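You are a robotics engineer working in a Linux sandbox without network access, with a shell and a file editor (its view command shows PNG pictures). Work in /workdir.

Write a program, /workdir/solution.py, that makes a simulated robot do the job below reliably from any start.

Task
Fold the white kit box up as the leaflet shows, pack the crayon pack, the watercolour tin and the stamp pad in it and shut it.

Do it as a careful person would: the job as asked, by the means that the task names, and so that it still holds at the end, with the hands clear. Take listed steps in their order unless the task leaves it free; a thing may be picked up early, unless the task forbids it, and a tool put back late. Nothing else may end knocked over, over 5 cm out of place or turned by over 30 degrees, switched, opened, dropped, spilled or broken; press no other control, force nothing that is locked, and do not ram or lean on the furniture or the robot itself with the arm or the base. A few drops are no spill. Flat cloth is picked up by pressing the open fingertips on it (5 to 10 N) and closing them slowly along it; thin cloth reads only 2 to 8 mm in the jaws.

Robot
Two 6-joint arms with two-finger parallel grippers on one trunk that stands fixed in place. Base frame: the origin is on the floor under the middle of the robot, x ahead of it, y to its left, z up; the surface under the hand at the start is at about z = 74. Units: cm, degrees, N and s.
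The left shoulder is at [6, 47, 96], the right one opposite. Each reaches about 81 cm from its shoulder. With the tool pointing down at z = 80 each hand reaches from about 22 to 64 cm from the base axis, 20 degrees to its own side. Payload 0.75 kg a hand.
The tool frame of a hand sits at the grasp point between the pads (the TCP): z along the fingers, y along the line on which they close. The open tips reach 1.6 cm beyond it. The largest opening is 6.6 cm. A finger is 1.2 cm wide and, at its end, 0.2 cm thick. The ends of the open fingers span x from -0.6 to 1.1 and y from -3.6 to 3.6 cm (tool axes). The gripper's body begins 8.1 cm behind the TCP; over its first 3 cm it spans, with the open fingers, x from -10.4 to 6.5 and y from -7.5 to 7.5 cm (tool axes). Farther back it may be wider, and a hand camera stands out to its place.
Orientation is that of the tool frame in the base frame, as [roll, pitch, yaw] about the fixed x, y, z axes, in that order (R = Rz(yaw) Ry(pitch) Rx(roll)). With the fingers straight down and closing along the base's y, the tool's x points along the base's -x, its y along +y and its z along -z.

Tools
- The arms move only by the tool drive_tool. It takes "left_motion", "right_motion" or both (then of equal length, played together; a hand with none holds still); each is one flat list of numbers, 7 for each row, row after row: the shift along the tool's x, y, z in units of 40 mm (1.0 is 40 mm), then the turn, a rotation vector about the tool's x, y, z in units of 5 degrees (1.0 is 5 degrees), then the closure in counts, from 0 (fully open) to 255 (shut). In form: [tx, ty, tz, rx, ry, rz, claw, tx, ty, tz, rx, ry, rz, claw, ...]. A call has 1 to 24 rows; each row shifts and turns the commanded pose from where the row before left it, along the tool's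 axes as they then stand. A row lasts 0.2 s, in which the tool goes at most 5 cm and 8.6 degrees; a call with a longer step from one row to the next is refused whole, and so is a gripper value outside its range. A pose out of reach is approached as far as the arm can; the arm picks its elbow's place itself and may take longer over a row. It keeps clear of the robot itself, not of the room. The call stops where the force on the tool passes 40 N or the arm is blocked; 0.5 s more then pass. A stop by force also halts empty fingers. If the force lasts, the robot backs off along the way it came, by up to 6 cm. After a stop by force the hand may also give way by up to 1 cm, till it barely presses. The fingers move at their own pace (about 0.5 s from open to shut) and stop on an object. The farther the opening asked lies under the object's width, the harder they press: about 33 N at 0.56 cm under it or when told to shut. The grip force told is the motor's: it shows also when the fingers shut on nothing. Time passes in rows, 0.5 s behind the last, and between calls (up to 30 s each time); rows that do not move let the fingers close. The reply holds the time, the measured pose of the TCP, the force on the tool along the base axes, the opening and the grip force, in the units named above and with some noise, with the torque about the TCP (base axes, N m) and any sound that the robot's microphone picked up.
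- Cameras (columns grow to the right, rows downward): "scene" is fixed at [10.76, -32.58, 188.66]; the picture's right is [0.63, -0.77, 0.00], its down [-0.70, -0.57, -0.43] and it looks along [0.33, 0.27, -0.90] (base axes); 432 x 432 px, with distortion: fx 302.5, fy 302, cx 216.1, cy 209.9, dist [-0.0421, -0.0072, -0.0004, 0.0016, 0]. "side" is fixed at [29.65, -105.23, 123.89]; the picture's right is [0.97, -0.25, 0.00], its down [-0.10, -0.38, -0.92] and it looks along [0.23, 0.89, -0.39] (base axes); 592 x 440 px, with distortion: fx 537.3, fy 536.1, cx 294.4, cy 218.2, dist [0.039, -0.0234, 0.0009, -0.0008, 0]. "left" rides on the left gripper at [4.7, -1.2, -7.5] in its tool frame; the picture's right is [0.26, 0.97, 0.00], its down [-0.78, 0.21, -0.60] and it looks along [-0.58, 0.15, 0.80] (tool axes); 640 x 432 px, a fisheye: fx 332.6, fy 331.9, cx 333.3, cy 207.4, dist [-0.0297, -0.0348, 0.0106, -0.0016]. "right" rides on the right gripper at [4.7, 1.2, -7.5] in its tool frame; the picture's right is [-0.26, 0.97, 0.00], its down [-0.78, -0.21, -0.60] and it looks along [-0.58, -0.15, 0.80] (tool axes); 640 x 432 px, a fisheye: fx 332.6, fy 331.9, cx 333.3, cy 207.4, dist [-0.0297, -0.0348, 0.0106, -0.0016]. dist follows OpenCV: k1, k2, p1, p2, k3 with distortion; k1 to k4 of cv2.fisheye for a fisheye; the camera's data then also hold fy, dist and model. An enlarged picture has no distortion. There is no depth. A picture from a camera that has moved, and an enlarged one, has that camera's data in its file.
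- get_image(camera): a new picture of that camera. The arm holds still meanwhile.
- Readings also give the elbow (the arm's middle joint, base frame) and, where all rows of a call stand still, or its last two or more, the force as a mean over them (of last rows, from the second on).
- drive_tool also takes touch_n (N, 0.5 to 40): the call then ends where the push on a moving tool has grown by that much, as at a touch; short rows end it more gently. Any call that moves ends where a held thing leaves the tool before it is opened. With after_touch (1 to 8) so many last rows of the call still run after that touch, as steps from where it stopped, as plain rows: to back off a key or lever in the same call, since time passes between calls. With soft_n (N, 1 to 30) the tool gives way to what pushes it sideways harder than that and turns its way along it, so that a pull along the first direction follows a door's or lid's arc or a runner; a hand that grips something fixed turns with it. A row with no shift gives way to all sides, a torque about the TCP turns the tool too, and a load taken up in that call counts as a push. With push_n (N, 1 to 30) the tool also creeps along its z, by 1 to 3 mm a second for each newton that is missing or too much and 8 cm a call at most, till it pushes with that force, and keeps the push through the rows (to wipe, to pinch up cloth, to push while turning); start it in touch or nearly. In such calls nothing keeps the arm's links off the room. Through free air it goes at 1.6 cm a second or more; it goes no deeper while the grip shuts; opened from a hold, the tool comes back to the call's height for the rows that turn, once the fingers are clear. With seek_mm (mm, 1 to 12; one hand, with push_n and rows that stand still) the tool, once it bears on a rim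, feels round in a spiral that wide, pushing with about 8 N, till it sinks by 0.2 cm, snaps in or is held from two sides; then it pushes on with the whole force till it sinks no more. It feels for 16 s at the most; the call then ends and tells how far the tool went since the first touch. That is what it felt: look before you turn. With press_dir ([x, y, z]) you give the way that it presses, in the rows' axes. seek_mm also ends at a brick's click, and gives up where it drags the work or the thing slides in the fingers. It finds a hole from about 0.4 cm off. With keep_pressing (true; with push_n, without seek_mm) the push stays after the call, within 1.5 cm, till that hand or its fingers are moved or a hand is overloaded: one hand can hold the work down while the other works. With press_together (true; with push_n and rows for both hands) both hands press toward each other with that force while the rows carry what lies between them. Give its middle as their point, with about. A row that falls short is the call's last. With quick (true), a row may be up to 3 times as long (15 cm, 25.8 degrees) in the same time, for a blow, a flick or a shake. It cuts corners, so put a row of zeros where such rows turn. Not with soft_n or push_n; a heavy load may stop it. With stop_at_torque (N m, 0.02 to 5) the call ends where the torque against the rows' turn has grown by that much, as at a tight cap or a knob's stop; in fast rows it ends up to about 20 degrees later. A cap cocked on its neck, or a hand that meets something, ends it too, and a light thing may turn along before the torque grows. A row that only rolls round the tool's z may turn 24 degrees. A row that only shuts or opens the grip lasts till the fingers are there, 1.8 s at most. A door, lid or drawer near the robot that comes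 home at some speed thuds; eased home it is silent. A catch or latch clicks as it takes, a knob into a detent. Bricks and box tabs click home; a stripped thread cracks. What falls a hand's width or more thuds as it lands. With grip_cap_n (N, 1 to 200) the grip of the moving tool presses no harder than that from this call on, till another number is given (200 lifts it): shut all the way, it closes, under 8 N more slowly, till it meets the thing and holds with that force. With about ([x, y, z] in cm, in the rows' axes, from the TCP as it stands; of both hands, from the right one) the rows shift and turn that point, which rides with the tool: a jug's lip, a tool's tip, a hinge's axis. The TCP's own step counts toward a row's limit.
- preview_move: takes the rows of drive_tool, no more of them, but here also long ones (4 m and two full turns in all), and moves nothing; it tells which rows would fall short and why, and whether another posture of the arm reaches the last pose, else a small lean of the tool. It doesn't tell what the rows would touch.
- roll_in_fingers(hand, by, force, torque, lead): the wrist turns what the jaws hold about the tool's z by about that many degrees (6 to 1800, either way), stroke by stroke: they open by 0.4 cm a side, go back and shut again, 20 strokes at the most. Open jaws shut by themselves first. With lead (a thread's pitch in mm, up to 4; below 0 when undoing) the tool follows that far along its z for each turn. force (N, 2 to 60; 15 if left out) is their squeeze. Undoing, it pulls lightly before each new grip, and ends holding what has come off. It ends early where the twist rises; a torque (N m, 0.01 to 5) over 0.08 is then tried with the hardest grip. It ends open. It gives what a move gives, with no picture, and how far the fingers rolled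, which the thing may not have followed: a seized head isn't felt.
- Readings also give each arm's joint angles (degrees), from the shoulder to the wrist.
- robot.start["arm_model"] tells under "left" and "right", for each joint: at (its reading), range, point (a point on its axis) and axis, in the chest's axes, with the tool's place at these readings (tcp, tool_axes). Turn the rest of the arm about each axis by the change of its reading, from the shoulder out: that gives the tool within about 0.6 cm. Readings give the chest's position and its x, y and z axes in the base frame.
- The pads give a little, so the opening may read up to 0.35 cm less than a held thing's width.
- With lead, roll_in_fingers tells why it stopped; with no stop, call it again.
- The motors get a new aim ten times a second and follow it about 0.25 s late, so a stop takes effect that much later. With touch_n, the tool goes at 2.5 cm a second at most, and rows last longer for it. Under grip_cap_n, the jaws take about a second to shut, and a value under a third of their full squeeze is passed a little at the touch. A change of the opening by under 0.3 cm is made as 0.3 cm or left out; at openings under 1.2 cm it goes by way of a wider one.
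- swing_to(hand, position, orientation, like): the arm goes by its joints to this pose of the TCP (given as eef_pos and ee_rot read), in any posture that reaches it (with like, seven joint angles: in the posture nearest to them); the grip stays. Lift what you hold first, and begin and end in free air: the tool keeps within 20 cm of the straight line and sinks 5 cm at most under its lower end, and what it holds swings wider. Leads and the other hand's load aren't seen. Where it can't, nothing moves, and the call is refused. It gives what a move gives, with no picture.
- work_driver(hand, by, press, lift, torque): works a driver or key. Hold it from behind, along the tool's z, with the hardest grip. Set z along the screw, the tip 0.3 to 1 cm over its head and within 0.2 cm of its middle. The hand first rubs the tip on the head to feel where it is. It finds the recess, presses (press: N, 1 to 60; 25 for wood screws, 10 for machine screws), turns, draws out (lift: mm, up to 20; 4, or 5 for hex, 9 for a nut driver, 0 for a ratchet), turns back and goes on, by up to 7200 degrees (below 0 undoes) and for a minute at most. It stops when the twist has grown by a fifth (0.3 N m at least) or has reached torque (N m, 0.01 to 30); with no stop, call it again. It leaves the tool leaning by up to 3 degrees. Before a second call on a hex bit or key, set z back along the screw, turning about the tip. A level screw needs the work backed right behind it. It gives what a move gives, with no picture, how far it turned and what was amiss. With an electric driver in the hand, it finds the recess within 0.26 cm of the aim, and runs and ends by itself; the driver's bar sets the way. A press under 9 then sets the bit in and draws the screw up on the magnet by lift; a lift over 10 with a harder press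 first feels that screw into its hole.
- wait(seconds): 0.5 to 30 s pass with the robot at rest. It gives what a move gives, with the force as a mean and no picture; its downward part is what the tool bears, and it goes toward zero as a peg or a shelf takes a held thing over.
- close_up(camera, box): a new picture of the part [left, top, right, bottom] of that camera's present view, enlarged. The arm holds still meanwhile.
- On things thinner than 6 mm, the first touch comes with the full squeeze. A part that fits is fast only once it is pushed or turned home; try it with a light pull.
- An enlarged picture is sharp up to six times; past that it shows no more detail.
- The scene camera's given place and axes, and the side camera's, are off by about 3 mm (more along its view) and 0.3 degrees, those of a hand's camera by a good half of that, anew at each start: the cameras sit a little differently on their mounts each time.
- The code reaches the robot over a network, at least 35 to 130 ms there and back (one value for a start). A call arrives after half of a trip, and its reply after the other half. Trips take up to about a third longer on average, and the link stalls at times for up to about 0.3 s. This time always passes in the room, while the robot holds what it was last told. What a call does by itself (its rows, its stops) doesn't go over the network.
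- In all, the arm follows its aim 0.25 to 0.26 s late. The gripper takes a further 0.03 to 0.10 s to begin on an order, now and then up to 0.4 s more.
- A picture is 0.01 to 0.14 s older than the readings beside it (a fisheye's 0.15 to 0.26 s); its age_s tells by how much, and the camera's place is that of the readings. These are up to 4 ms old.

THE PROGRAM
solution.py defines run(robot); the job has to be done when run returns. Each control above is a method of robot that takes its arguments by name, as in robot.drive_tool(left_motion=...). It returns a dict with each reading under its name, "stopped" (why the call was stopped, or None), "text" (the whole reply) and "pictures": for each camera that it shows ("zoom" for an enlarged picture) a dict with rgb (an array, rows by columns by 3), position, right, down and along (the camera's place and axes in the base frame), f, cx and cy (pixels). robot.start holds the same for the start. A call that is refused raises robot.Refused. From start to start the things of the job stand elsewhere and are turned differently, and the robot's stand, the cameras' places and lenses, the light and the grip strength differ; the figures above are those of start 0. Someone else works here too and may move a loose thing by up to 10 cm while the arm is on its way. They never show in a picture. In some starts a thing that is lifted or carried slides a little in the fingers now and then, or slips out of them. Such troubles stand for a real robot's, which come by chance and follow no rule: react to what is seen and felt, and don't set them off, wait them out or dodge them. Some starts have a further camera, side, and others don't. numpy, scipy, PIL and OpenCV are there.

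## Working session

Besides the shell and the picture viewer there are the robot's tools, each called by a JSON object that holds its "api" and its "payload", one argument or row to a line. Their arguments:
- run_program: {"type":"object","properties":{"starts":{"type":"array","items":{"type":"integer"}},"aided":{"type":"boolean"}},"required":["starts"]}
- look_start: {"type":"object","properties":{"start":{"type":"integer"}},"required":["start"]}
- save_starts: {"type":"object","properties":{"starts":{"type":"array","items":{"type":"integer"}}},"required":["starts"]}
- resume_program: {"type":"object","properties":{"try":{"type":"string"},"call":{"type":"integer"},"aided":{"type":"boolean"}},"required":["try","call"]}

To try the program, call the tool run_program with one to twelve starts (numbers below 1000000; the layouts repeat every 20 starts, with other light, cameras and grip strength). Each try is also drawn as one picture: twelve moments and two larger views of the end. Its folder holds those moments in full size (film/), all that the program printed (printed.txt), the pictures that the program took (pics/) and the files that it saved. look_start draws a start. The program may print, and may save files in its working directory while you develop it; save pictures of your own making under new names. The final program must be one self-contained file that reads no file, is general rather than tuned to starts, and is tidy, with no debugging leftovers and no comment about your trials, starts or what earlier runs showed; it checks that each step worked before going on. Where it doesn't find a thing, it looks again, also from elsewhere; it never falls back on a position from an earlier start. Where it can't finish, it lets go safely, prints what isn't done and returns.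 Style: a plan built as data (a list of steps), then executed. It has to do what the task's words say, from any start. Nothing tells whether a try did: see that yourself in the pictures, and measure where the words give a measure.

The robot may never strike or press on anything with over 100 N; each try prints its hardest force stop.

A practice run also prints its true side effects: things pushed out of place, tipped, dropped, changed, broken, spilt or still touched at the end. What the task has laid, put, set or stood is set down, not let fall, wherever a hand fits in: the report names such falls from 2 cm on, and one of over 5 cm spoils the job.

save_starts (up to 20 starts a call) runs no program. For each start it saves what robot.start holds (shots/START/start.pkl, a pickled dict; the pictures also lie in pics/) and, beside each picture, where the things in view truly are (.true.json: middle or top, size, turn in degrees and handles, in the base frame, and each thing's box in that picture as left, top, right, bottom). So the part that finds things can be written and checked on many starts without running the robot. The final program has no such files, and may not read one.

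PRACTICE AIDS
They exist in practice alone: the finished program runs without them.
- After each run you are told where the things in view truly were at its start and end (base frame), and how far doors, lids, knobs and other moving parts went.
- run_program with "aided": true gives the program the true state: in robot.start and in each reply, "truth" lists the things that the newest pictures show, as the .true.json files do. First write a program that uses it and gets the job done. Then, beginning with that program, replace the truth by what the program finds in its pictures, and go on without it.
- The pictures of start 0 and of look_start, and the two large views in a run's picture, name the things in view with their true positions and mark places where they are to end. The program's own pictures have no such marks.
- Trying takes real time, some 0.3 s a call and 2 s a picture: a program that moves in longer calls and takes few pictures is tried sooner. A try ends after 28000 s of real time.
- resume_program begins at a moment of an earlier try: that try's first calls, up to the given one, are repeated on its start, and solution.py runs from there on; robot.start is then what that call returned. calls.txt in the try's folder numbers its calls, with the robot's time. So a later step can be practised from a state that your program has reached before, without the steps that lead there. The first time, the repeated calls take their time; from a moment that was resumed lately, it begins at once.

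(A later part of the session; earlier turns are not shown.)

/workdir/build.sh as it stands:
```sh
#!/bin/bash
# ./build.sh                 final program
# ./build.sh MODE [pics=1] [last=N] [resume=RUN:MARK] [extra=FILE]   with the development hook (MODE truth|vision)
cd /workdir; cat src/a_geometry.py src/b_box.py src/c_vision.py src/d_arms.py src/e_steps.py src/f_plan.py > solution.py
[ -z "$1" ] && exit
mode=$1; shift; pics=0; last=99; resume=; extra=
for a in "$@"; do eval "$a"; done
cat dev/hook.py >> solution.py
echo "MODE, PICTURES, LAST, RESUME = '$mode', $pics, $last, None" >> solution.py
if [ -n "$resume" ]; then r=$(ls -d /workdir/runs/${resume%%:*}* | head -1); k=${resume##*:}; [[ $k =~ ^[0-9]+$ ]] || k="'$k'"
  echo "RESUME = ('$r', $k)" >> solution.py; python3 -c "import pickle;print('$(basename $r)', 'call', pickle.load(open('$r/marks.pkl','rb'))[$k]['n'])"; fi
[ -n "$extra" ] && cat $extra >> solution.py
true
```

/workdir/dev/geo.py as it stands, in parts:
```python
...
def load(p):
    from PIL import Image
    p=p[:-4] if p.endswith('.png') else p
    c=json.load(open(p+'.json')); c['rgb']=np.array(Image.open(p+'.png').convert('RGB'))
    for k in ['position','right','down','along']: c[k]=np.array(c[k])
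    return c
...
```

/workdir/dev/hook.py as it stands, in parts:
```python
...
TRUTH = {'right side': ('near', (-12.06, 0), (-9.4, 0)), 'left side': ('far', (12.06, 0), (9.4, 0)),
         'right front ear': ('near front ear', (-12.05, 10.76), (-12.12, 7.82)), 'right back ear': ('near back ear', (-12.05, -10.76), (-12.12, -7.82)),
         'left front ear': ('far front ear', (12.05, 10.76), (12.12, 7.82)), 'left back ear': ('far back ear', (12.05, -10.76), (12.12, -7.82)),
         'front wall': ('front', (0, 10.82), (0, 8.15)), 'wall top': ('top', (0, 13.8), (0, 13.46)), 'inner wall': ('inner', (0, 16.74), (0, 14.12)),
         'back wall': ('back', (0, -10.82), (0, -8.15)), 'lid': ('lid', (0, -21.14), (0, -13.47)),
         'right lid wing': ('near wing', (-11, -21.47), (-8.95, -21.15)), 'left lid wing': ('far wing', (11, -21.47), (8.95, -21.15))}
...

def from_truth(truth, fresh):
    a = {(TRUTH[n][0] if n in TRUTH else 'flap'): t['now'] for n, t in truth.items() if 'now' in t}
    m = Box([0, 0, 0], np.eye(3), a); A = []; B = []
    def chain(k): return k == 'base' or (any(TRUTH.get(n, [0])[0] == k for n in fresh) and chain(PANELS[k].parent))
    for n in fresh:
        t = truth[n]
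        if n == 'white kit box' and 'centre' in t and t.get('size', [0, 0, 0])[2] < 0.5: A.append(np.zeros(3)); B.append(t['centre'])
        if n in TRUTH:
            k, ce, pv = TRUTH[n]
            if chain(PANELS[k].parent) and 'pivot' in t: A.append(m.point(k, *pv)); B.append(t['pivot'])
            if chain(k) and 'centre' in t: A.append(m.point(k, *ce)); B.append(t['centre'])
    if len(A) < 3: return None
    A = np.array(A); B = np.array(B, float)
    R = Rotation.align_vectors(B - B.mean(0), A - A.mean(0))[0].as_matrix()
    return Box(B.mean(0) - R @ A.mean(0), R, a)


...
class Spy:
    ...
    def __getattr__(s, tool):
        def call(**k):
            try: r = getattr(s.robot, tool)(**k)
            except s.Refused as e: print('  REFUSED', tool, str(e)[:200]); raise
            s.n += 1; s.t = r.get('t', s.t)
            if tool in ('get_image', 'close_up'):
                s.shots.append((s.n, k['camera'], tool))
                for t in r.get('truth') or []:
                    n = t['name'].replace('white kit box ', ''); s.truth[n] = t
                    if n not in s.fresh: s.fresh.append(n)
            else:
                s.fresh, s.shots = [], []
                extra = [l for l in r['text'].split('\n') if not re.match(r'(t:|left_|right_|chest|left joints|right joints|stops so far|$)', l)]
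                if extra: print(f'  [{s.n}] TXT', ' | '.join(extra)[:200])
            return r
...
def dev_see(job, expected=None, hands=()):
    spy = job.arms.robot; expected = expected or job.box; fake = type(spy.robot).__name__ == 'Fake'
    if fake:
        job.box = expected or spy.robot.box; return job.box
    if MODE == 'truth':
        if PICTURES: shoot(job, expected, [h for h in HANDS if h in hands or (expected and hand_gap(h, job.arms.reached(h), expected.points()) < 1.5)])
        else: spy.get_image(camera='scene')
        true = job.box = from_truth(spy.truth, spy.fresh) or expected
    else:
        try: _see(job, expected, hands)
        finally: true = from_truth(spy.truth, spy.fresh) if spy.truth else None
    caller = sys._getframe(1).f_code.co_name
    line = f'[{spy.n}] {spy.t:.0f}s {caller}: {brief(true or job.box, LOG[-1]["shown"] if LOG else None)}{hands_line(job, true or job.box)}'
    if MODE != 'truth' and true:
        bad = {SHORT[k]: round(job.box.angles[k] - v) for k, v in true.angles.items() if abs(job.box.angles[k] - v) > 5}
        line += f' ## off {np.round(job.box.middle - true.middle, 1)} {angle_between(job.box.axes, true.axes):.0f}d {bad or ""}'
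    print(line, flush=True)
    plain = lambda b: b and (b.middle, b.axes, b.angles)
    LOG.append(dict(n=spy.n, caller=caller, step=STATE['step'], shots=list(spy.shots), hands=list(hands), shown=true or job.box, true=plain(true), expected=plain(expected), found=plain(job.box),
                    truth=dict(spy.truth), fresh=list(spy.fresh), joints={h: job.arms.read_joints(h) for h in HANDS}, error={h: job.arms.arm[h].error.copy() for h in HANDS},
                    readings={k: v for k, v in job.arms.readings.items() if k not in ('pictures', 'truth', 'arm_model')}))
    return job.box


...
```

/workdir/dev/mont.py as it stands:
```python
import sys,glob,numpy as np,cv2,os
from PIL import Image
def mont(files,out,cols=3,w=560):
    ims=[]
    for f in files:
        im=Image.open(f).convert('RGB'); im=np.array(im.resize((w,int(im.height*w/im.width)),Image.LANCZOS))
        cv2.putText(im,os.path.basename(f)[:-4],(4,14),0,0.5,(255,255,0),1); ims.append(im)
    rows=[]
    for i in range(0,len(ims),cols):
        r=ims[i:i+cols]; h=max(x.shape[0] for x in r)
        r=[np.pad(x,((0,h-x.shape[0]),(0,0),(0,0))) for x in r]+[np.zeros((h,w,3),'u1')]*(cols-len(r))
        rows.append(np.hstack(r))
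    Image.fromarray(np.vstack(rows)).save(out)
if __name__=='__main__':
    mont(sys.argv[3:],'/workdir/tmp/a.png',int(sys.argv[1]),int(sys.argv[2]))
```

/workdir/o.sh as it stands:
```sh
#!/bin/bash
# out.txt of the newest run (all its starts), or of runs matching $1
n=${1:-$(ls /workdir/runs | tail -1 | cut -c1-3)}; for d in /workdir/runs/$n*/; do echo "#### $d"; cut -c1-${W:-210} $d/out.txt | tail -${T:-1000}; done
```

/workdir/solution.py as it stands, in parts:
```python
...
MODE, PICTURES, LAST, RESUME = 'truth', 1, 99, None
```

```bash
cd /workdir; ls runs | tail -3; ./o.sh
```

```text
066_start7
067_start12
069_start4
#### /workdir/runs/069_start4/
[4] 4s start: [39.1 -1.5 74.1] th 21 up [-0.  0.] 
== mark 0 call 4 t 4
== crease the inner wall as a handle
[10] 11s approach: [39.1 -1.5 74.1] th 21 up [-0. -0.] 
[18] 16s drag: [39.1 -1.5 74.1] th 21 up [-0.  0.]  | L [-0.3 14.4  0.3] e[-0.3 -0.  -0. ] F[ 0 -1 15] w0.0 | R [  0.  -28.1   0.4] e[ 0.1 -0.1 -0. ] F[ 3  3 15] w0.0
[23] 18s drag: [37.  -3.5 74.2] th 24 up [-0. -0.]  | L [-0.6 14.3  0.3] e[ 0.8 -0.   0. ] F[ 4  7 12] w0.0 | R [ -0.5 -28.1   0.4] e[ 0. -0.  0.] F[ 8 -1 -1] w0.0
[28] 19s drag: [36.1 -4.  74.2] th 25 up [-0. -0.]  | L [-0.5 14.4  0.3] e[ 1.1 -0.1  0. ] F[ 6  4 10] w0.0 | R [ -0.6 -28.1   0.4] e[ 0.1 -0.1  0. ] F[ 9 -1  0] w0.0
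[32] 22s make_handle: [36.1 -4.  74.2] th 25 up [-0.  0.]  | R [ -0.6 -28.1   0.4] e[ 0.  -0.1  0. ] F[ 7 -2 -2] w0.0
[43] 39s make_handle: [36.1 -4.8 74.4] th 27 up [-0.  1.] front=11 top=14 inner=15 | L [-7.4 16.7  4.1] e[-0.  -0.  -0.2] F[-1 -1  2] w0.19
[50] 52s carry_out: [39.9 -2.2 74.2] th 12 up [ 0. -0.] front=0 top=3 inner=56
== mark 1 call 50 t 52
== raise the near side wall
[54] 55s approach: [39.9 -2.2 74.2] th 12 up [ 0. -0.] 
[60] 59s take: [40.2 -2.1 74.2] th 13 up [-0.  0.]  | L [-5.9 14.9  1.6] e[ 0.1 -0.3 -0. ] F[-2  4  4] w0.19
[64] 62s raise_side: [44.7 -5.6 82.8] th 12 up [-38.   0.] inner=58 far=4 | L [-5.9 15.2  1.3] e[ 0.2 -0.1 -0.1] F[-6  7 -3] w0.19
[69] 68s approach: [44.7 -5.6 82.8] th 12 up [-38.   0.]  | L [-5.9 15.2  1.4] e[ 0.2 -0.1 -0. ] F[-4  4 -1] w0.19
[76] 72s take: [45.  -5.6 83.1] th 12 up [-37.  -2.] front=2 | L [-5.9 15.1  1.8] e[ 0.2 -0.1 -0. ] F[-4  3 -1] w0.19 | R [-10.8  -1.   -0.4] e[ 0.2  0.  -0. ] F[-5 -4 -1] w0.19
[83] 81s raise_side: [45.1 -5.4 83.2] th 12 up [-37.  -3.] inner=56 | R [-10.8  -1.   -0.4] e[0.3 0.1 0. ] F[-3 -2 -1] w0.19
[87] 85s raise_side: [ 38.9 -17.8  74.2] th 1 up [-0. -1.] near=89 | R [-9.5  0.1  1.8] e[0.2 0.2 0.3] F[0 1 4] w0.19
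[96] 102s carry_out: [ 40.5 -12.7  74.2] th 11 up [0. 0.] near=78 NBE=-1
== mark 2 call 96 t 102
== raise the far side wall
[100] 106s approach: [ 40.5 -12.7  74.2] th 11 up [ 0. -0.] 
[107] 111s take: [ 41.  -13.   74.4] th 13 up [-1. -0.]  | L [ 6.1 15.1  1.5] e[-0.1  0.  -0.4] F[-5  5  0] w0.19
[111] 115s raise_side: [ 32.2 -14.5  86.3] th 14 up [65.  0.] inner=51 | L [ 6.8 15.2  1.2] e[-0.3  0.  -0.1] F[ 3 -2  1] w0.19
[117] 125s approach: [ 32.2 -14.5  86.2] th 14 up [65.  0.]  | L [ 6.7 15.2  1.2] e[-0.4  0.1 -0.2] F[3 0 1] w0.19
[124] 129s take: [ 32.4 -14.4  86.1] th 14 up [65.  1.] back=4 | L [ 6.7 15.2  1.2] e[-0.5  0.2 -0.2] F[3 1 0] w0.19 | R [10.9 -1.   0.2] e[-0.1  0.  -0.1] F[ 1  1 -4] w0.19
[132] 142s raise_side: [ 32.4 -14.4  86.3] th 14 up [65.  1.]  | R [10.9 -1.   0.3] e[0.1 0.  0. ] F[ 1  1 -5] w0.19
[136] 146s raise_side: [ 34.2 -20.5  74.3] th 33 up [1. 0.] back=0 far=87 | R [ 9.7 -1.2  1.4] e[ 0.1 -0.  -0.1] F[2 0 3] w0.19
[146] 171s carry_out: [36.3 -4.1 74.2] th 20 up [ 0. -0.] inner=56 FFE=-1
== mark 3 call 146 t 171
== fold in the first two ears
[153] 181s approach: [36.3 -4.1 74.2] th 20 up [ 0. -0.] far=78
[160] 186s take: [36.3 -4.  74.2] th 20 up [ 0. -0.] NBE=4 FFE=2 | L [ 9.9 11.6  2.4] e[-0.1  0.1 -0.5] F[1 1 6] w0.19 | R [-10.  -11.6   2.8] e[0.2 0.1 0. ] F[-5 -2  2] w0.19
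[173] 219s carry_out: [35.7  1.3 74.2] th -17 up [ 0. -0.] 
NOT DONE fold in the first two ears
END [35.7  1.3 74.2] th -17 up [ 0. -0.] top=3 inner=56 near=76 NBE=4 far=78 real 391
```

```bash
cd /workdir; python3 - <<'EOF'
s=open('dev/hook.py').read()
s=s.replace('''def from_truth(truth, fresh):
    a = {(TRUTH[n][0] if n in TRUTH else 'flap'): t['now'] for n, t in truth.items() if 'now' in t}
''','''def from_truth(truth, fresh, expected=None):
    a = {**(expected.angles if expected else {}), **{(TRUTH[n][0] if n in TRUTH else 'flap'): t['now'] for n, t in truth.items() if 'now' in t and n in fresh}}
''').replace('from_truth(spy.truth, spy.fresh) or expected','from_truth(spy.truth, spy.fresh, expected) or expected').replace('from_truth(spy.truth, spy.fresh) if','from_truth(spy.truth, spy.fresh, job.box) if')
open('dev/hook.py','w').write(s)
EOF
python3 - <<'EOF'
import pickle
L=pickle.load(open('/workdir/runs/069_start4/log.pkl','rb'))
for e in L[::4]+L[-1:]: print(e['n'],e['shots'],len(e['fresh']),e['fresh'])
EOF
ls runs/069_start4/pics/*.png | wc -l; python3 dev/mont.py 3 440 $(ls runs/069_start4/pics/*.png | tail -9)
```

```text
4 [(3, 'scene', 'close_up'), (4, 'side', 'close_up')] 16 ['white kit box', 'crayon pack', 'inside', 'watercolour tin', 'stamp pad', 'right lid wing', 'goods board', 'inner wall', 'right back ear', 'wall top', 'lid flap', 'lid', 'front wall', 'left front ear', 'back wall', 'right front ear']
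28 [(25, 'scene', 'close_up'), (26, 'side', 'close_up'), (27, 'left', 'get_image'), (28, 'right', 'get_image')] 16 ['white kit box', 'crayon pack', 'inside', 'watercolour tin', 'stamp pad', 'wall top', 'inner wall', 'lid flap', 'front wall', 'lid', 'right front ear', 'right lid wing', 'left lid wing', 'left front ear', 'back wall', 'right side']
54 [(52, 'scene', 'close_up'), (53, 'side', 'close_up'), (54, 'left', 'get_image')] 16 ['white kit box', 'crayon pack', 'inside', 'watercolour tin', 'stamp pad', 'inner wall', 'wall top', 'front wall', 'right front ear', 'left front ear', 'right side', 'goods board', 'right lid wing', 'left side', 'lid flap', 'lid']
76 [(73, 'scene', 'close_up'), (74, 'side', 'close_up'), (75, 'left', 'get_image'), (76, 'right', 'get_image')] 16 ['white kit box', 'crayon pack', 'inside', 'watercolour tin', 'stamp pad', 'right side', 'inner wall', 'wall top', 'front wall', 'right front ear', 'right back ear', 'back wall', 'left front ear', 'right lid wing', 'left side', 'lid']
100 [(98, 'scene', 'close_up'), (99, 'side', 'close_up'), (100, 'left', 'get_image')] 16 ['white kit box', 'crayon pack', 'inside', 'watercolour tin', 'stamp pad', 'inner wall', 'wall top', 'left front ear', 'front wall', 'right front ear', 'left side', 'right back ear', 'right lid wing', 'right side', 'goods board', 'lid']
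124 [(121, 'scene', 'close_up'), (122, 'side', 'close_up'), (123, 'left', 'get_image'), (124, 'right', 'get_image')] 16 ['white kit box', 'crayon pack', 'inside', 'watercolour tin', 'stamp pad', 'left side', 'inner wall', 'wall top', 'left front ear', 'front wall', 'left back ear', 'back wall', 'right front ear', 'left lid wing', 'right side', 'lid']
153 [(150, 'scene', 'close_up'), (151, 'side', 'close_up'), (152, 'left', 'get_image'), (153, 'right', 'get_image')] 16 ['white kit box', 'crayon pack', 'inside', 'watercolour tin', 'stamp pad', 'left front ear', 'right back ear', 'inner wall', 'right side', 'right lid wing', 'wall top', 'front wall', 'left side', 'back wall', 'lid', 'right front ear']
173 [(172, 'scene', 'close_up'), (173, 'side', 'close_up')] 16 ['white kit box', 'crayon pack', 'inside', 'watercolour tin', 'stamp pad', 'lid flap', 'right front ear', 'inner wall', 'goods board', 'lid', 'left lid wing', 'wall top', 'front wall', 'right lid wing', 'left back ear', 'right side']
90
```

View /workdir/tmp/a.png

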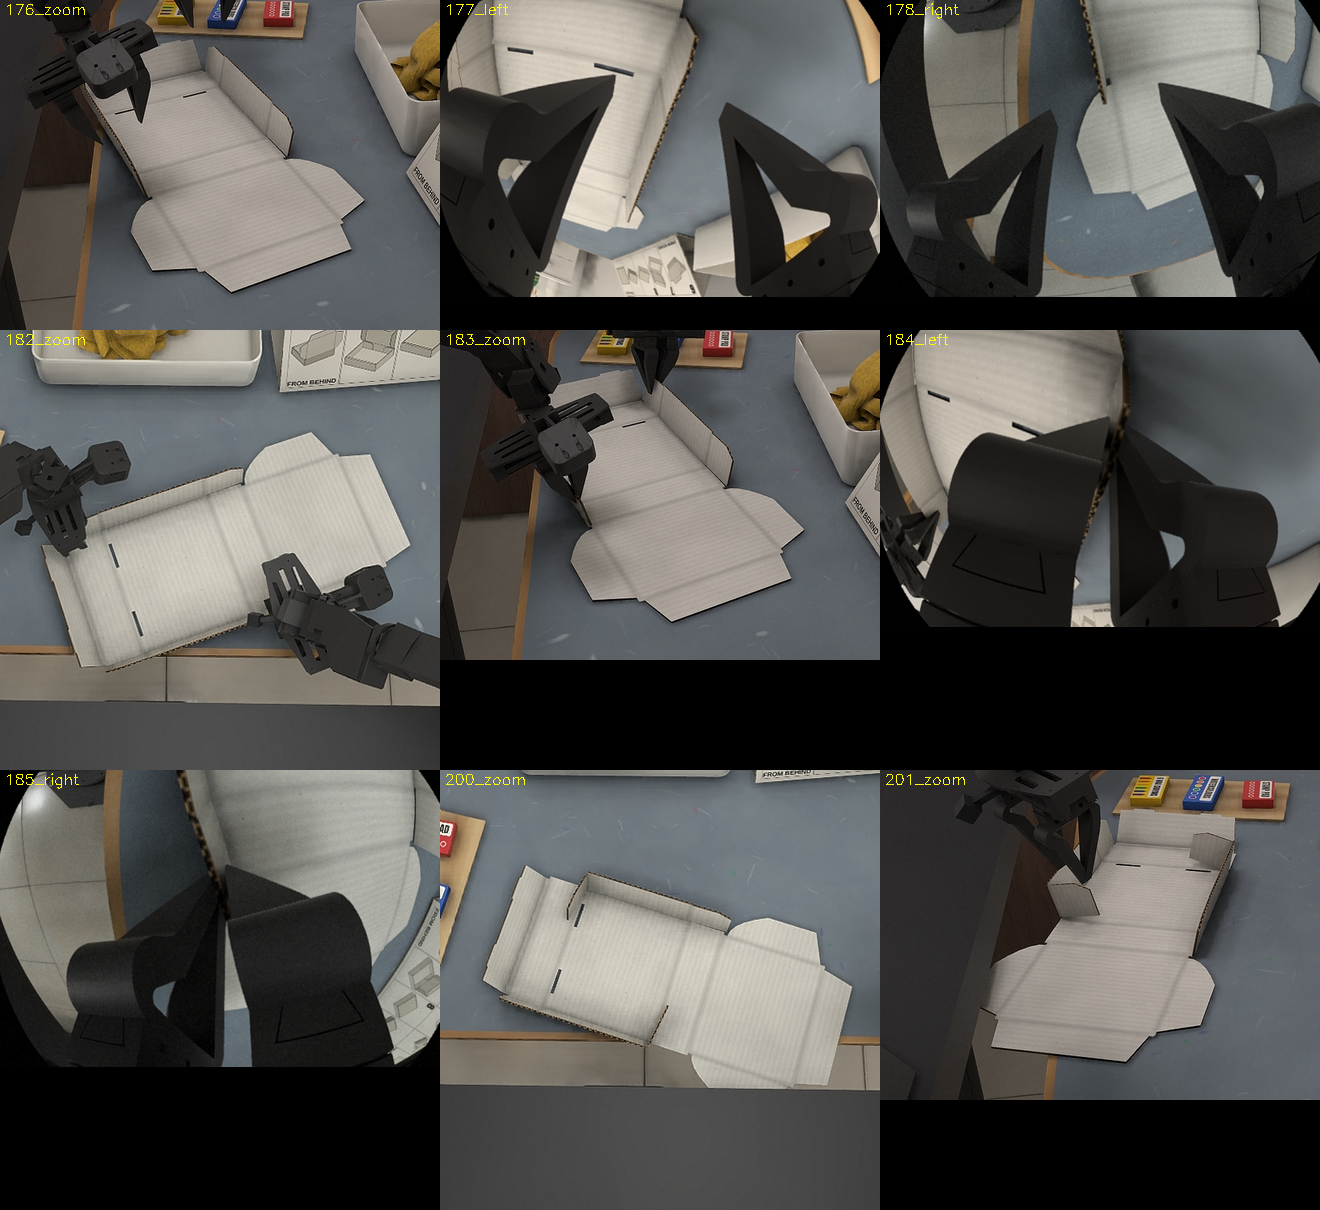

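```bash
cd /workdir; python3 - <<'EOF'
s=open('dev/hook.py').read()
s=s.replace("""                s.shots.append((s.n, k['camera'], tool))
""","""                p = dict(next(iter(r['pictures'].values()))); name = f"v{s.n:04d}_{k['camera']}.png"
                if PICTURES: cv2.imwrite(name, p['rgb'][..., ::-1])
                p['rgb'] = name; s.shots.append((k['camera'], p, k.get('box')))
""")
open('dev/hook.py','w').write(s)
EOF
./build.sh truth pics=1
```

```text
(no output)
```

{"api": "run_program", "payload": {
  "starts": [4,0,7],
  "aided": true
}}

```text
start 4: the program ran to its end; ended at 493 s after 378 calls; force stops 0; side effects: none; picture: runs/070_start4/film.png
truly, at the start (base frame, cm): white kit box middle [39.1, -1.5, 74.1], turned -159.0 degrees; crayon pack middle [36.7, 34.2, 75.4], turned -100.0 degrees; white kit box inside top [39.1, -1.6, 74.3], turned -159.0 degrees; watercolour tin middle [45.7, 32.1, 75.4], turned -105.0 degrees; stamp pad middle [54.6, 29.9, 75.5], turned -99.0 degrees; white kit box right front ear middle [24.0, 4.3, 74.1], turned to -0.0 degrees (shut 90.0, open 0.0); white kit box right side middle [27.8, -5.8, 74.1], turned to 0.0 degrees (shut 90.0, open 0.0); white kit box front wall middle [35.2, 8.6, 74.1], turned to -0.0 degrees (shut 90.0, open 0.0); white kit box wall top middle [34.2, 11.4, 74.1], turned to -0.0 degrees (shut 90.0, open 0.0); white kit box inner wall middle [33.1, 14.2, 74.1], turned to -0.0 degrees (shut 90.0, open 0.0); white kit box right back ear middle [31.6, -15.8, 74.1], turned to 0.0 degrees (shut 90.0, open 0.0); white kit box back wall middle [42.9, -11.6, 74.1], turned to -0.0 degrees (shut 90.0, open 0.0); white kit box left front ear middle [46.5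, 12.9, 74.1], turned to -0.0 degrees (shut 90.0, open 0.0); white kit box left side middle [50.3, 2.8, 74.1], turned to 0.0 degrees (shut 90.0, open 0.0); goods board middle [45.7, 32.1, 74.3], turned -103.0 degrees; white kit box left back ear middle [54.2, -7.2, 74.1], turned to 0.0 degrees (shut 90.0, open 0.0)
truly, at the end (base frame, cm): white kit box middle [33.0, 0.8, 74.1], turned -169.0 degrees; crayon pack middle [36.7, 34.2, 75.4], turned -100.0 degrees; white kit box inside top [33.0, 0.6, 74.3], turned -169.0 degrees; watercolour tin middle [45.7, 32.1, 75.4], turned -105.0 degrees; stamp pad middle [54.6, 29.9, 75.5], turned -99.0 degrees; white kit box lid flap middle [39.0, -29.5, 76.1], turned to -0.0 degrees (shut 90.0, open 0.0); white kit box right lid wing middle [26.4, -22.3, 75.4], turned to 0.5 degrees (shut 90.0, open 0.0); goods board middle [45.7, 32.1, 74.3], turned -103.0 degrees; white kit box lid middle [37.1, -19.9, 75.3], turned to -2.4 degrees (shut 90.0, open 0.0); white kit box wall top middle [31.4, 8.5, 79.5], turned to 78.5 degrees (shut 90.0, open 0.0); white kit box front wall middle [31.4, 8.8, 76.8], turned to 89.6 degrees (shut 90.0, open 0.0); white kit box left front ear middle [37.9, 9.8, 76.9], turned to 89.7 degrees (shut 90.0, open 0.0); white kit box inner wall middle [31.5, 8.1, 77.0], turned to 100.6 degrees (shut 90.0, open 0.0); white kit box right front ear middle [25.0, 7.2, 76.9], turned to 89.9 degrees (shut 90.0, open 0.0); white kit box right back ear middle [28.1, -9.2, 76.9], turned to 69.0 degrees (shut 90.0, open 0.0); white kit box left lid wing middle [47.9, -18.0, 75.4], turned to 0.3 degrees (shut 90.0, open 0.0)
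truly, parts that move: white kit box right front ear turns from 90 (shut) to 0 (open) degrees: -0 at the start, -2.6 to 142.8 on the way, 89.9 at the end; white kit box right side turns from 90 (shut) to 0 (open) degrees: 0 at the start, -1.3 to 136.2 on the way, 88.5 at the end; white kit box front wall turns from 90 (shut) to 0 (open) degrees: -0 at the start, -2.2 to 93.7 on the way, 89.6 at the end; white kit box wall top turns from 90 (shut) to 0 (open) degrees: -0 at the start, -2.8 to 80.2 on the way, 78.5 at the end; white kit box inner wall turns from 90 (shut) to 0 (open) degrees: -0 at the start, -0 to 135.2 on the way, 100.6 at the end; white kit box right back ear turns from 90 (shut) to 0 (open) degrees: 0 at the start, -2.3 to 140.7 on the way, 69 at the end; white kit box back wall turns from 90 (shut) to 0 (open) degrees: -0 at the start, -2.1 to 85.6 on the way, 6.6 at the end; white kit box left front ear turns from 90 (shut) to 0 (open) degrees: -0 at the start, -1.3 to 142.9 on the way, 89.7 at the end

start 0: the program ran to its end; ended at 19 s after 26 calls; force stops 0; side effects: none; picture: runs/070_start0/film.png
truly, at the start (base frame, cm): white kit box middle [45.8, -2.5, 74.1], turned -174.0 degrees; crayon pack middle [33.3, 37.1, 75.4], turned -103.0 degrees; white kit box inside top [45.8, -2.6, 74.3], turned -174.0 degrees; watercolour tin middle [42.1, 34.5, 75.4], turned -108.0 degrees; stamp pad middle [50.9, 32.0, 75.5], turned -102.0 degrees; white kit box right side middle [33.8, -3.7, 74.1], turned to 0.0 degrees (shut 90.0, open 0.0); white kit box right front ear middle [32.7, 7.1, 74.1], turned to -0.0 degrees (shut 90.0, open 0.0); white kit box right back ear middle [34.8, -14.4, 74.1], turned to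 0.0 degrees (shut 90.0, open 0.0); white kit box front wall middle [44.7, 8.3, 74.1], turned to -0.0 degrees (shut 90.0, open 0.0); white kit box wall top middle [44.4, 11.3, 74.1], turned to -0.0 degrees (shut 90.0, open 0.0); white kit box inner wall middle [44.1, 14.2, 74.1], turned to -0.0 degrees (shut 90.0, open 0.0); white kit box back wall middle [46.8, -13.2, 74.1], turned to -0.0 degrees (shut 90.0, open 0.0); goods board middle [42.1, 34.5, 74.3], turned -106.0 degrees; white kit box right lid wing middle [36.9, -24.9, 74.1], turned to 0.0 degrees (shut 90.0, open 0.0); white kit box left side middle [57.8, -1.3, 74.1], turned to 0.0 degrees (shut 90.0, open 0.0); white kit box left front ear middle [56.7, 9.4, 74.1], turned to -0.0 degrees (shut 90.0, open 0.0)
truly, at the end (base frame, cm): white kit box middle [41.4, -2.3, 74.2], turned -166.0 degrees; crayon pack middle [33.3, 37.1, 75.4], turned -103.0 degrees; white kit box inside top [41.5, -2.4, 74.3], turned -166.0 degrees; watercolour tin middle [42.1, 34.5, 75.4], turned -108.0 degrees; stamp pad middle [50.9, 32.0, 75.5], turned -102.0 degrees; white kit box lid flap middle [48.8, -32.4, 74.2], turned to 0.0 degrees (shut 90.0, open 0.0); white kit box right front ear middle [27.2, 5.3, 74.2], turned to 0.0 degrees (shut 90.0, open 0.0); white kit box lid middle [46.4, -22.8, 74.1], turned to -0.0 degrees (shut 90.0, open 0.0); white kit box wall top middle [38.2, 11.2, 74.1], turned to 0.0 degrees (shut 90.0, open 0.0); white kit box front wall middle [38.9, 8.3, 74.2], turned to -0.0 degrees (shut 90.0, open 0.0); white kit box inner wall middle [37.5, 14.0, 74.2], turned to 0.1 degrees (shut 90.0, open 0.0); white kit box right lid wing middle [35.8, -25.7, 74.2], turned to 0.0 degrees (shut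 90.0, open 0.0); white kit box left lid wing middle [57.2, -20.5, 74.2], turned to 0.0 degrees (shut 90.0, open 0.0); white kit box right side middle [29.7, -5.1, 74.2], turned to 0.0 degrees (shut 90.0, open 0.0); white kit box back wall middle [44.0, -12.8, 74.1], turned to 0.0 degrees (shut 90.0, open 0.0); white kit box left front ear middle [50.6, 11.0, 74.2], turned to 0.0 degrees (shut 90.0, open 0.0)
truly, parts that move: white kit box right side turns from 90 (shut) to 0 (open) degrees: 0 at the start, 0 to 0 on the way, 0 at the end; white kit box right front ear turns from 90 (shut) to 0 (open) degrees: -0 at the start, -0 to -0 on the way, 0 at the end; white kit box right back ear turns from 90 (shut) to 0 (open) degrees: 0 at the start, 0 to 0 on the way, 0 at the end; white kit box front wall turns from 90 (shut) to 0 (open) degrees: -0 at the start, -0 to -0 on the way, -0 at the end; white kit box wall top turns from 90 (shut) to 0 (open) degrees: -0 at the start, -0.1 to -0 on the way, 0 at the end; white kit box inner wall turns from 90 (shut) to 0 (open) degrees: -0 at the start, -0 to 0.1 on the way, 0.1 at the end; white kit box back wall turns from 90 (shut) to 0 (open) degrees: -0 at the start, -0 to -0 on the way, 0 at the end; white kit box right lid wing turns from 90 (shut) to 0 (open) degrees: 0 at the start, 0 to 0 on the way, 0 at the end

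start 7: the program ran to its end; ended at 19 s after 26 calls; force stops 0; side effects: none; picture: runs/070_start7/film.png
truly, at the start (base frame, cm): white kit box middle [43.8, -3.2, 74.1], turned 164.0 degrees; crayon pack middle [42.0, 30.7, 75.4], turned -87.0 degrees; white kit box inside top [43.7, -3.4, 74.3], turned 164.0 degrees; watercolour tin middle [51.2, 30.8, 75.4], turned -92.0 degrees; stamp pad middle [60.4, 30.8, 75.5], turned -86.0 degrees; white kit box right side middle [32.2, 0.1, 74.1], turned to 0.0 degrees (shut 90.0, open 0.0); white kit box right back ear middle [29.2, -10.2, 74.1], turned to 0.0 degrees (shut 90.0, open 0.0); white kit box back wall middle [40.8, -13.6, 74.1], turned to -0.0 degrees (shut 90.0, open 0.0); white kit box right front ear middle [35.1, 10.5, 74.1], turned to -0.0 degrees (shut 90.0, open 0.0); white kit box front wall middle [46.7, 7.2, 74.1], turned to -0.0 degrees (shut 90.0, open 0.0); white kit box right lid wing middle [27.3, -20.8, 74.1], turned to 0.0 degrees (shut 90.0, open 0.0); white kit box lid middle [37.9, -23.5, 74.1], turned to -0.0 degrees (shut 90.0, open 0.0); white kit box wall top middle [47.6, 10.1, 74.1], turned to -0.0 degrees (shut 90.0, open 0.0); white kit box left side middle [55.4, -6.5, 74.1], turned to 0.0 degrees (shut 90.0, open 0.0); white kit box left back ear middle [52.4, -16.9, 74.1], turned to 0.0 degrees (shut 90.0, open 0.0); white kit box inner wall middle [48.4, 12.9, 74.1], turned to -0.0 degrees (shut 90.0, open 0.0)
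truly, at the end (base frame, cm): white kit box middle [43.1, -2.7, 74.2], turned -177.0 degrees; crayon pack middle [42.0, 30.7, 75.4], turned -87.0 degrees; white kit box inside top [43.1, -2.9, 74.3], turned -177.0 degrees; watercolour tin middle [51.2, 30.8, 75.4], turned -92.0 degrees; stamp pad middle [60.4, 30.8, 75.5], turned -86.0 degrees; white kit box right front ear middle [30.4, 7.3, 74.1], turned to 0.0 degrees (shut 90.0, open 0.0); white kit box lid middle [44.3, -23.8, 74.1], turned to 0.0 degrees (shut 90.0, open 0.0); white kit box right lid wing middle [33.3, -24.8, 74.2], turned to 0.1 degrees (shut 90.0, open 0.0); white kit box back wall middle [43.7, -13.5, 74.2], turned to -0.0 degrees (shut 90.0, open 0.0); white kit box lid flap middle [44.9, -33.6, 74.2], turned to 0.0 degrees (shut 90.0, open 0.0); white kit box front wall middle [42.4, 8.1, 74.2], turned to 0.0 degrees (shut 90.0, open 0.0); white kit box wall top middle [42.2, 11.1, 74.2], turned to 0.1 degrees (shut 90.0, open 0.0); white kit box right side middle [31.0, -3.4, 74.2], turned to -0.0 degrees (shut 90.0, open 0.0); white kit box inner wall middle [42.1, 14.0, 74.2], turned to 0.1 degrees (shut 90.0, open 0.0); white kit box right back ear middle [31.7, -14.1, 74.2], turned to 0.0 degrees (shut 90.0, open 0.0); white kit box left lid wing middle [55.3, -23.5, 74.2], turned to 0.0 degrees (shut 90.0, open 0.0)
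truly, parts that move: white kit box right side turns from 90 (shut) to 0 (open) degrees: 0 at the start, 0 to 0 on the way, -0 at the end; white kit box right back ear turns from 90 (shut) to 0 (open) degrees: 0 at the start, 0 to 0 on the way, 0 at the end; white kit box back wall turns from 90 (shut) to 0 (open) degrees: -0 at the start, -0 to -0 on the way, -0 at the end; white kit box right front ear turns from 90 (shut) to 0 (open) degrees: -0 at the start, -0 to -0 on the way, 0 at the end; white kit box front wall turns from 90 (shut) to 0 (open) degrees: -0 at the start, -0 to -0 on the way, 0 at the end; white kit box right lid wing turns from 90 (shut) to 0 (open) degrees: 0 at the start, 0 to 0.1 on the way, 0.1 at the end; white kit box lid turns from 90 (shut) to 0 (open) degrees: -0 at the start, -0 to -0 on the way, 0 at the end; white kit box wall top turns from 90 (shut) to 0 (open) degrees: -0 at the start, -0 to 0.1 on the way, 0.1 at the end
```

```bash
cd /workdir; sed -n '/mark 4/,$p' runs/070_start4/out.txt | cut -c1-200; tail -6 runs/070_start0/out.txt runs/070_start7/out.txt 2>/dev/null || (tail -n 6 runs/070_start0/out.txt; tail -n 6 runs/070_start7/out.txt); ls runs/070_start4/v* | wc -l
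```

```text
== mark 4 call 173 t 220
== fold in the other two ears
[180] 232s approach: [35.6  1.4 74.2] th -17 up [0. 0.] NBE=80
[187] 236s take: [35.6  1.3 74.2] th -17 up [ 0. -0.] NFE=-3 far=80 FBE=-6 | L [-10.   11.4   2.8] e[ 0.  -0.2 -0. ] F[-4  3  5] w0.19 | R [ 10.1 -11.5   2.5] e[-0.1  0.  -0.3] F[ 1 -1  4] w0.19
[199] 266s carry_out: [39.2 -5.4 74.2] th -22 up [0. 0.] NFE=82 FBE=82
== mark 5 call 199 t 266
== crease the back wall
[203] 271s approach: [39.2 -5.4 74.2] th -22 up [-0. -0.] FFE=81
[209] 275s take: [39.4 -5.4 74.2] th -21 up [-0. -0.]  | L [-5.1 14.9  1.8] e[-0.1 -0.2 -0.1] F[-6  1  3] w0.19
[216] 284s approach: [41.  -2.  74.2] th -34 up [ 0. -0.]  | L [-5.1 15.   1.8] e[0.2 0.3 0. ] F[-5  0  4] w0.19
[224] 288s crease_back: [41.1 -2.  74.1] th -34 up [ 0. -0.]  | L [-5.1 15.   1.8] e[0.2 0.3 0. ] F[-3 -1  3] w0.19 | R [ -0.1 -12.8   0.4] e[-0.   0.2 -0. ] F[-1  7 12] w0.0
[230] 297s crease_back: [36.8 -8.4 82.3] th -34 up [-0. 86.] top=-3 inner=13 back=86 near=75 NBE=88 FBE=88 | L [-5.  16.2 -0.1] e[0.1 0.2 0.1] F[-9  1 -7] w0.19 | R [-0.  -8.1  4.7] e[-0.  -0.  -0.1] 
[239] 313s carry_out: [38.1 -2.9 74.5] th -23 up [-0.  2.] top=2 inner=43 back=38 lid=-3 NBE=80 FBE=82
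== mark 6 call 239 t 313
== raise the front wall
[243] 319s approach: [38.1 -2.9 74.5] th -23 up [-0.  2.] 
[250] 323s take: [38.2 -3.  74.7] th -22 up [-2.  2.]  | L [ 4.1 15.5  1.4] e[-0.  -0.  -0.4] F[ 3  0 -1] w0.19
[257] 333s approach: [38.1 -1.9 74.2] th 12 up [-0.  0.] back=13 | L [ 4.1 15.2  1.6] e[ 0.2 -0.3  0.2] F[ 3 -2  1] w0.19
[265] 338s raise_front: [38.1 -1.9 74.1] th 12 up [-0. -0.]  | L [ 4.2 15.2  1.6] e[ 0.2 -0.3  0.2] F[ 2 -3  1] w0.19 | R [ 0.  -0.7  0.7] e[ 0.   0.3 -0.1] F[11 11 18] w0.0
[271] 345s raise_front: [38.1 -2.1 74.1] th 11 up [-0. -0.] front=91 top=-1 inner=6 NFE=90 FFE=90 | L [4.5 8.1 8.1] e[0.4 0.  0.3] F[-5 13  7] w0.19 | R [ 0.  -0.7  0.7] e[ 0.   0.  -0.1] F[ 7  6 20] 
[276] 348s carry_out: [38.1 -2.2 74.1] th 11 up [-0. -0.] front=48 top=2 inner=34 NFE=82 FFE=81 | R [ 0.  -0.7  0.7] e[-0.   0.  -0.1] F[ 6  6 20] w0.0
== mark 7 call 276 t 348
== roll the inner wall over
[282] 358s approach: [38.  -2.2 74.1] th 11 up [-0. -0.]  | L [ 6.  13.9  7.6] e[ 0.1  0.2 -0.2] F[ 2 -1  2] w0.0 | R [ 0.  -0.7  0.7] e[-0.1 -0.  -0.1] F[ 5  5 20] w0.0
[290] 369s roll_over: [38.  -2.2 74.1] th 11 up [ 0. -0.] front=93 top=9 inner=66 NFE=102 FFE=102 | L [6.  6.2 7. ] e[ 0.1 -0.5  1.1] F[-1 -2 13] w0.0 | R [ 0.  -0.7  0.7] e[-0.1 -0.  -0.1] F[ 5  5 20
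[296] 377s roll_over: [38.  -2.2 74.1] th 11 up [-0. -0.] inner=69 NFE=105 FFE=105 | L [6.  6.  6.8] e[ 0.1 -0.9  2. ] F[-3 -1 17] w0.0 | R [ 0.  -0.7  0.7] e[-0.1 -0.1 -0.1] F[ 5  3 20] w0.0
[302] 384s roll_over: [38.  -2.2 74.1] th 11 up [ 0. -0.] inner=71 | L [7.  6.4 6.8] e[ 1.  -0.9  2.9] F[ 0  2 24] w0.0 | R [ 0.  -0.7  0.7] e[-0.1 -0.1 -0.1] F[ 4  4 20] w0.0
[308] 392s roll_over: [38.  -2.3 74.1] th 11 up [ 0. -0.]  | L [7.  6.4 6.7] e[ 1.1 -1.2  3.4] F[-2  2 26] w0.0 | R [ 0.  -0.7  0.7] e[-0.1 -0.1 -0.1] F[ 4  3 20] w0.0
[314] 400s roll_over: [38.  -2.3 74.1] th 11 up [-0. -0.] inner=75 | L [7.2 6.5 6.8] e[ 1.2 -1.4  3.9] F[ 0 -1 28] w0.0 | R [ 0.  -0.7  0.7] e[-0.1 -0.1 -0.1] F[ 3  3 20] w0.0
[320] 407s roll_over: [38.  -2.3 74.1] th 11 up [ 0. -0.] inner=78 | L [7.2 6.5 6.8] e[ 1.2 -1.7  4.4] F[-1 -1 32] w0.0 | R [ 0.  -0.7  0.7] e[-0.1 -0.1 -0.1] F[ 4  3 19] w0.0
[326] 414s roll_over: [38.  -2.3 74.1] th 11 up [ 0. -0.]  | L [7.3 6.6 6.8] e[ 1.3 -2.   4.9] F[-1 -3 34] w0.0 | R [ 0.  -0.7  0.7] e[-0.1 -0.1 -0.1] F[ 3  3 20] w0.0
[331] 421s roll_over: [38.  -2.3 74.1] th 11 up [-0. -0.]  | L [7.3 6.5 6.8] e[ 1.3 -2.   4.9] F[-2 -2 33] w0.0 | R [ 0.  -0.7  0.7] e[-0.1 -0.1 -0.1] F[ 3  3 21] w0.0
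[336] 427s roll_over: [38.  -2.3 74.1] th 11 up [-0. -0.] front=90 inner=84 NFE=102 FFE=102 | L [7.2 6.5 6.7] e[ 1.2 -2.   4.9] F[-1 -3 33] w0.0 | R [ 0.  -0.7  0.7] e[-0.1 -0.1 -0.1] F[ 4  2 21] w0.0
[349] 449s roll_over: [38.3 -1.4 77.8] th 14 up [ -0. -27.] top=53 inner=124 near=90 NFE=90 far=90 FFE=90 | L [6.7 4.9 3.7] e[ 0.7 -2.6  2. ] F[  1 -14  15] w0.0 | R [-5.3  8.   3.2] e[-0.1  0.6  1.2]
[358] 460s roll_over: [38.4 -1.6 77.5] th 15 up [  0. -24.] top=63 inner=117 | L [6.7 4.7 3.6] e[ 0.8 -3.   2.4] F[ -4 -11  24] w0.0 | R [-5.3  8.   3.2] e[-0.   0.5  1.1] F[-6 -8  9] w1.51
  [361] TXT heard: click, click
[367] 470s roll_over: [38.6 -1.6 77.6] th 15 up [  0. -25.] top=80 inner=100 | L [6.7 4.7 3.4] e[ 0.9 -3.3  2.5] F[ -4 -12  26] w0.0 | R [-5.3  8.1  3.1] e[0.1 0.5 1. ] F[-5 -8  6] w1.62
[378] 493s carry_out: [33.   0.8 74.1] th 11 up [0. 0.] NBE=69
== mark 8 call 378 t 493
END [33.   0.8 74.1] th 11 up [0. 0.] front=90 top=78 inner=101 back=16 lid=-2 near=89 NFE=90 NBE=69 far=90 FFE=90 FBE=81 real 823
[18] 14s drag: [45.8 -2.5 74.1] th 6 up [-0.  0.]  | L [-0.1 14.5  0.4] e[-0.1 -0.1 -0. ] F[ 3 -2 15] w0.0 | R [  0.  -28.    0.3] e[ 0.  -0.1 -0. ] F[ 1  0 13] w0.0
[23] 17s drag: [41.4 -2.3 74.2] th 14 up [-0. -0.]  | L [-8.3 13.7  0.4] e[ 0.4 -0.1  0.1] F[ 4 -7  2] w0.0 | R [ -0.1 -28.    0.3] e[ 0.  -0.1  0. ] F[ 5 -1  0] w0.0
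crease the inner wall as a handle: the blank does not follow the fingers
[26] 19s carry_out: [41.4 -2.3 74.2] th 14 up [-0.  0.] 
NOT DONE crease the inner wall as a handle
END [41.4 -2.3 74.2] th 14 up [-0.  0.]  real 36
[18] 14s drag: [43.8 -3.2 74.1] th -16 up [0. 0.]  | L [-0.1 14.5  0.3] e[-0.1 -0.  -0. ] F[ 2  0 14] w0.0 | R [ -3.9 -21.1   0.4] e[ 0.1 -0.1 -0. ] F[ 1  0 10] w0.0
[23] 17s drag: [43.1 -2.7 74.2] th 3 up [-0.  0.]  | L [-12.3  12.5   0.3] e[ 0.3 -0.   0. ] F[ 6 -8  0] w0.0 | R [ -3.4 -21.3   0.3] e[-0.4  0.6 -0. ] F[-12   1  11] w0.0
crease the inner wall as a handle: the blank does not follow the fingers
[26] 19s carry_out: [43.1 -2.7 74.2] th 3 up [0. 0.] 
NOT DONE crease the inner wall as a handle
END [43.1 -2.7 74.2] th 3 up [0. 0.]  real 41
191
```

```bash
cd /workdir
python3 dev/mont.py 4 330 $(ls runs/070_start4/v*side.png | awk -F/v '{n=substr($2,1,4)+0; if (n>=228 && n<=292 || n>=334) print $0}')
```

```text
(no output)
```

View /workdir/tmp/a.png

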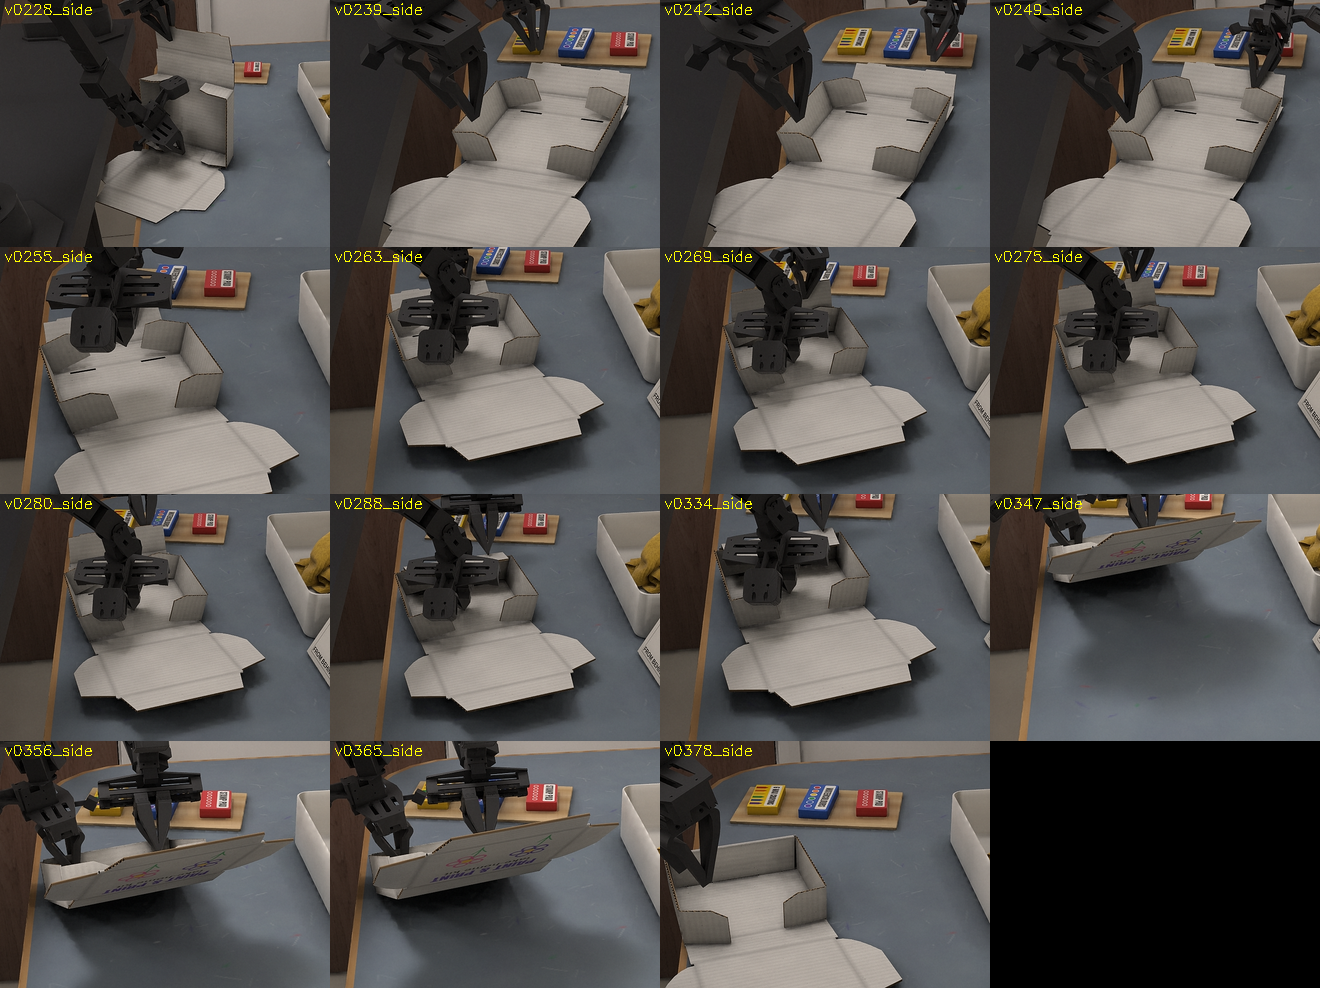

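```bash
cd /workdir; python3 - <<'EOF'
import pickle
L=pickle.load(open('/workdir/runs/070_start4/log.pkl','rb'))
for e in L:
    if e['n']>=220: print(e['n'],{k:e['truth'][k]['now'] for k in ('back wall','lid') if k in e['fresh']}, e['truth']['lid']['centre'] if 'lid' in e['fresh'] else '')
EOF
```

```text
224 {'back wall': -0.0, 'lid': 0.0} [29.3, -19.6, 74.2]
230 {'back wall': 85.6, 'lid': 0.2} [29.2, -19.6, 74.2]
239 {'lid': -3.1} [29.9, -22.1, 76.2]
243 {'lid': -3.1} [29.9, -22.1, 76.2]
250 {'lid': -3.1} [30.4, -22.6, 76.1]
257 {'back wall': 12.9} 
265 {'back wall': 13.0} 
271 {'back wall': 13.1, 'lid': -2.9} [42.2, -22.6, 76.7]
276 {'back wall': 13.1, 'lid': -2.9} [42.2, -22.6, 76.7]
282 {'back wall': 13.1, 'lid': -2.9} [42.1, -22.7, 76.7]
290 {'back wall': 13.1, 'lid': -2.9} [42.1, -22.7, 76.7]
296 {'back wall': 13.1, 'lid': -2.9} [42.0, -22.7, 76.7]
302 {'back wall': 13.1, 'lid': -2.9} [42.0, -22.7, 76.7]
308 {'back wall': 13.1, 'lid': -2.9} [42.0, -22.8, 76.7]
314 {'back wall': 13.1, 'lid': -2.9} [42.0, -22.8, 76.7]
320 {'back wall': 13.1, 'lid': -2.8} [42.0, -22.8, 76.7]
326 {'back wall': 13.1, 'lid': -2.8} [41.9, -22.8, 76.7]
331 {'back wall': 13.1, 'lid': -2.8} [41.9, -22.8, 76.7]
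336 {'back wall': 13.1, 'lid': -2.8} [41.9, -22.8, 76.7]
349 {'back wall': 13.5} 
358 {'back wall': 14.7} 
367 {'back wall': 16.1} 
378 {'lid': -2.4} [37.1, -19.9, 75.3]
```

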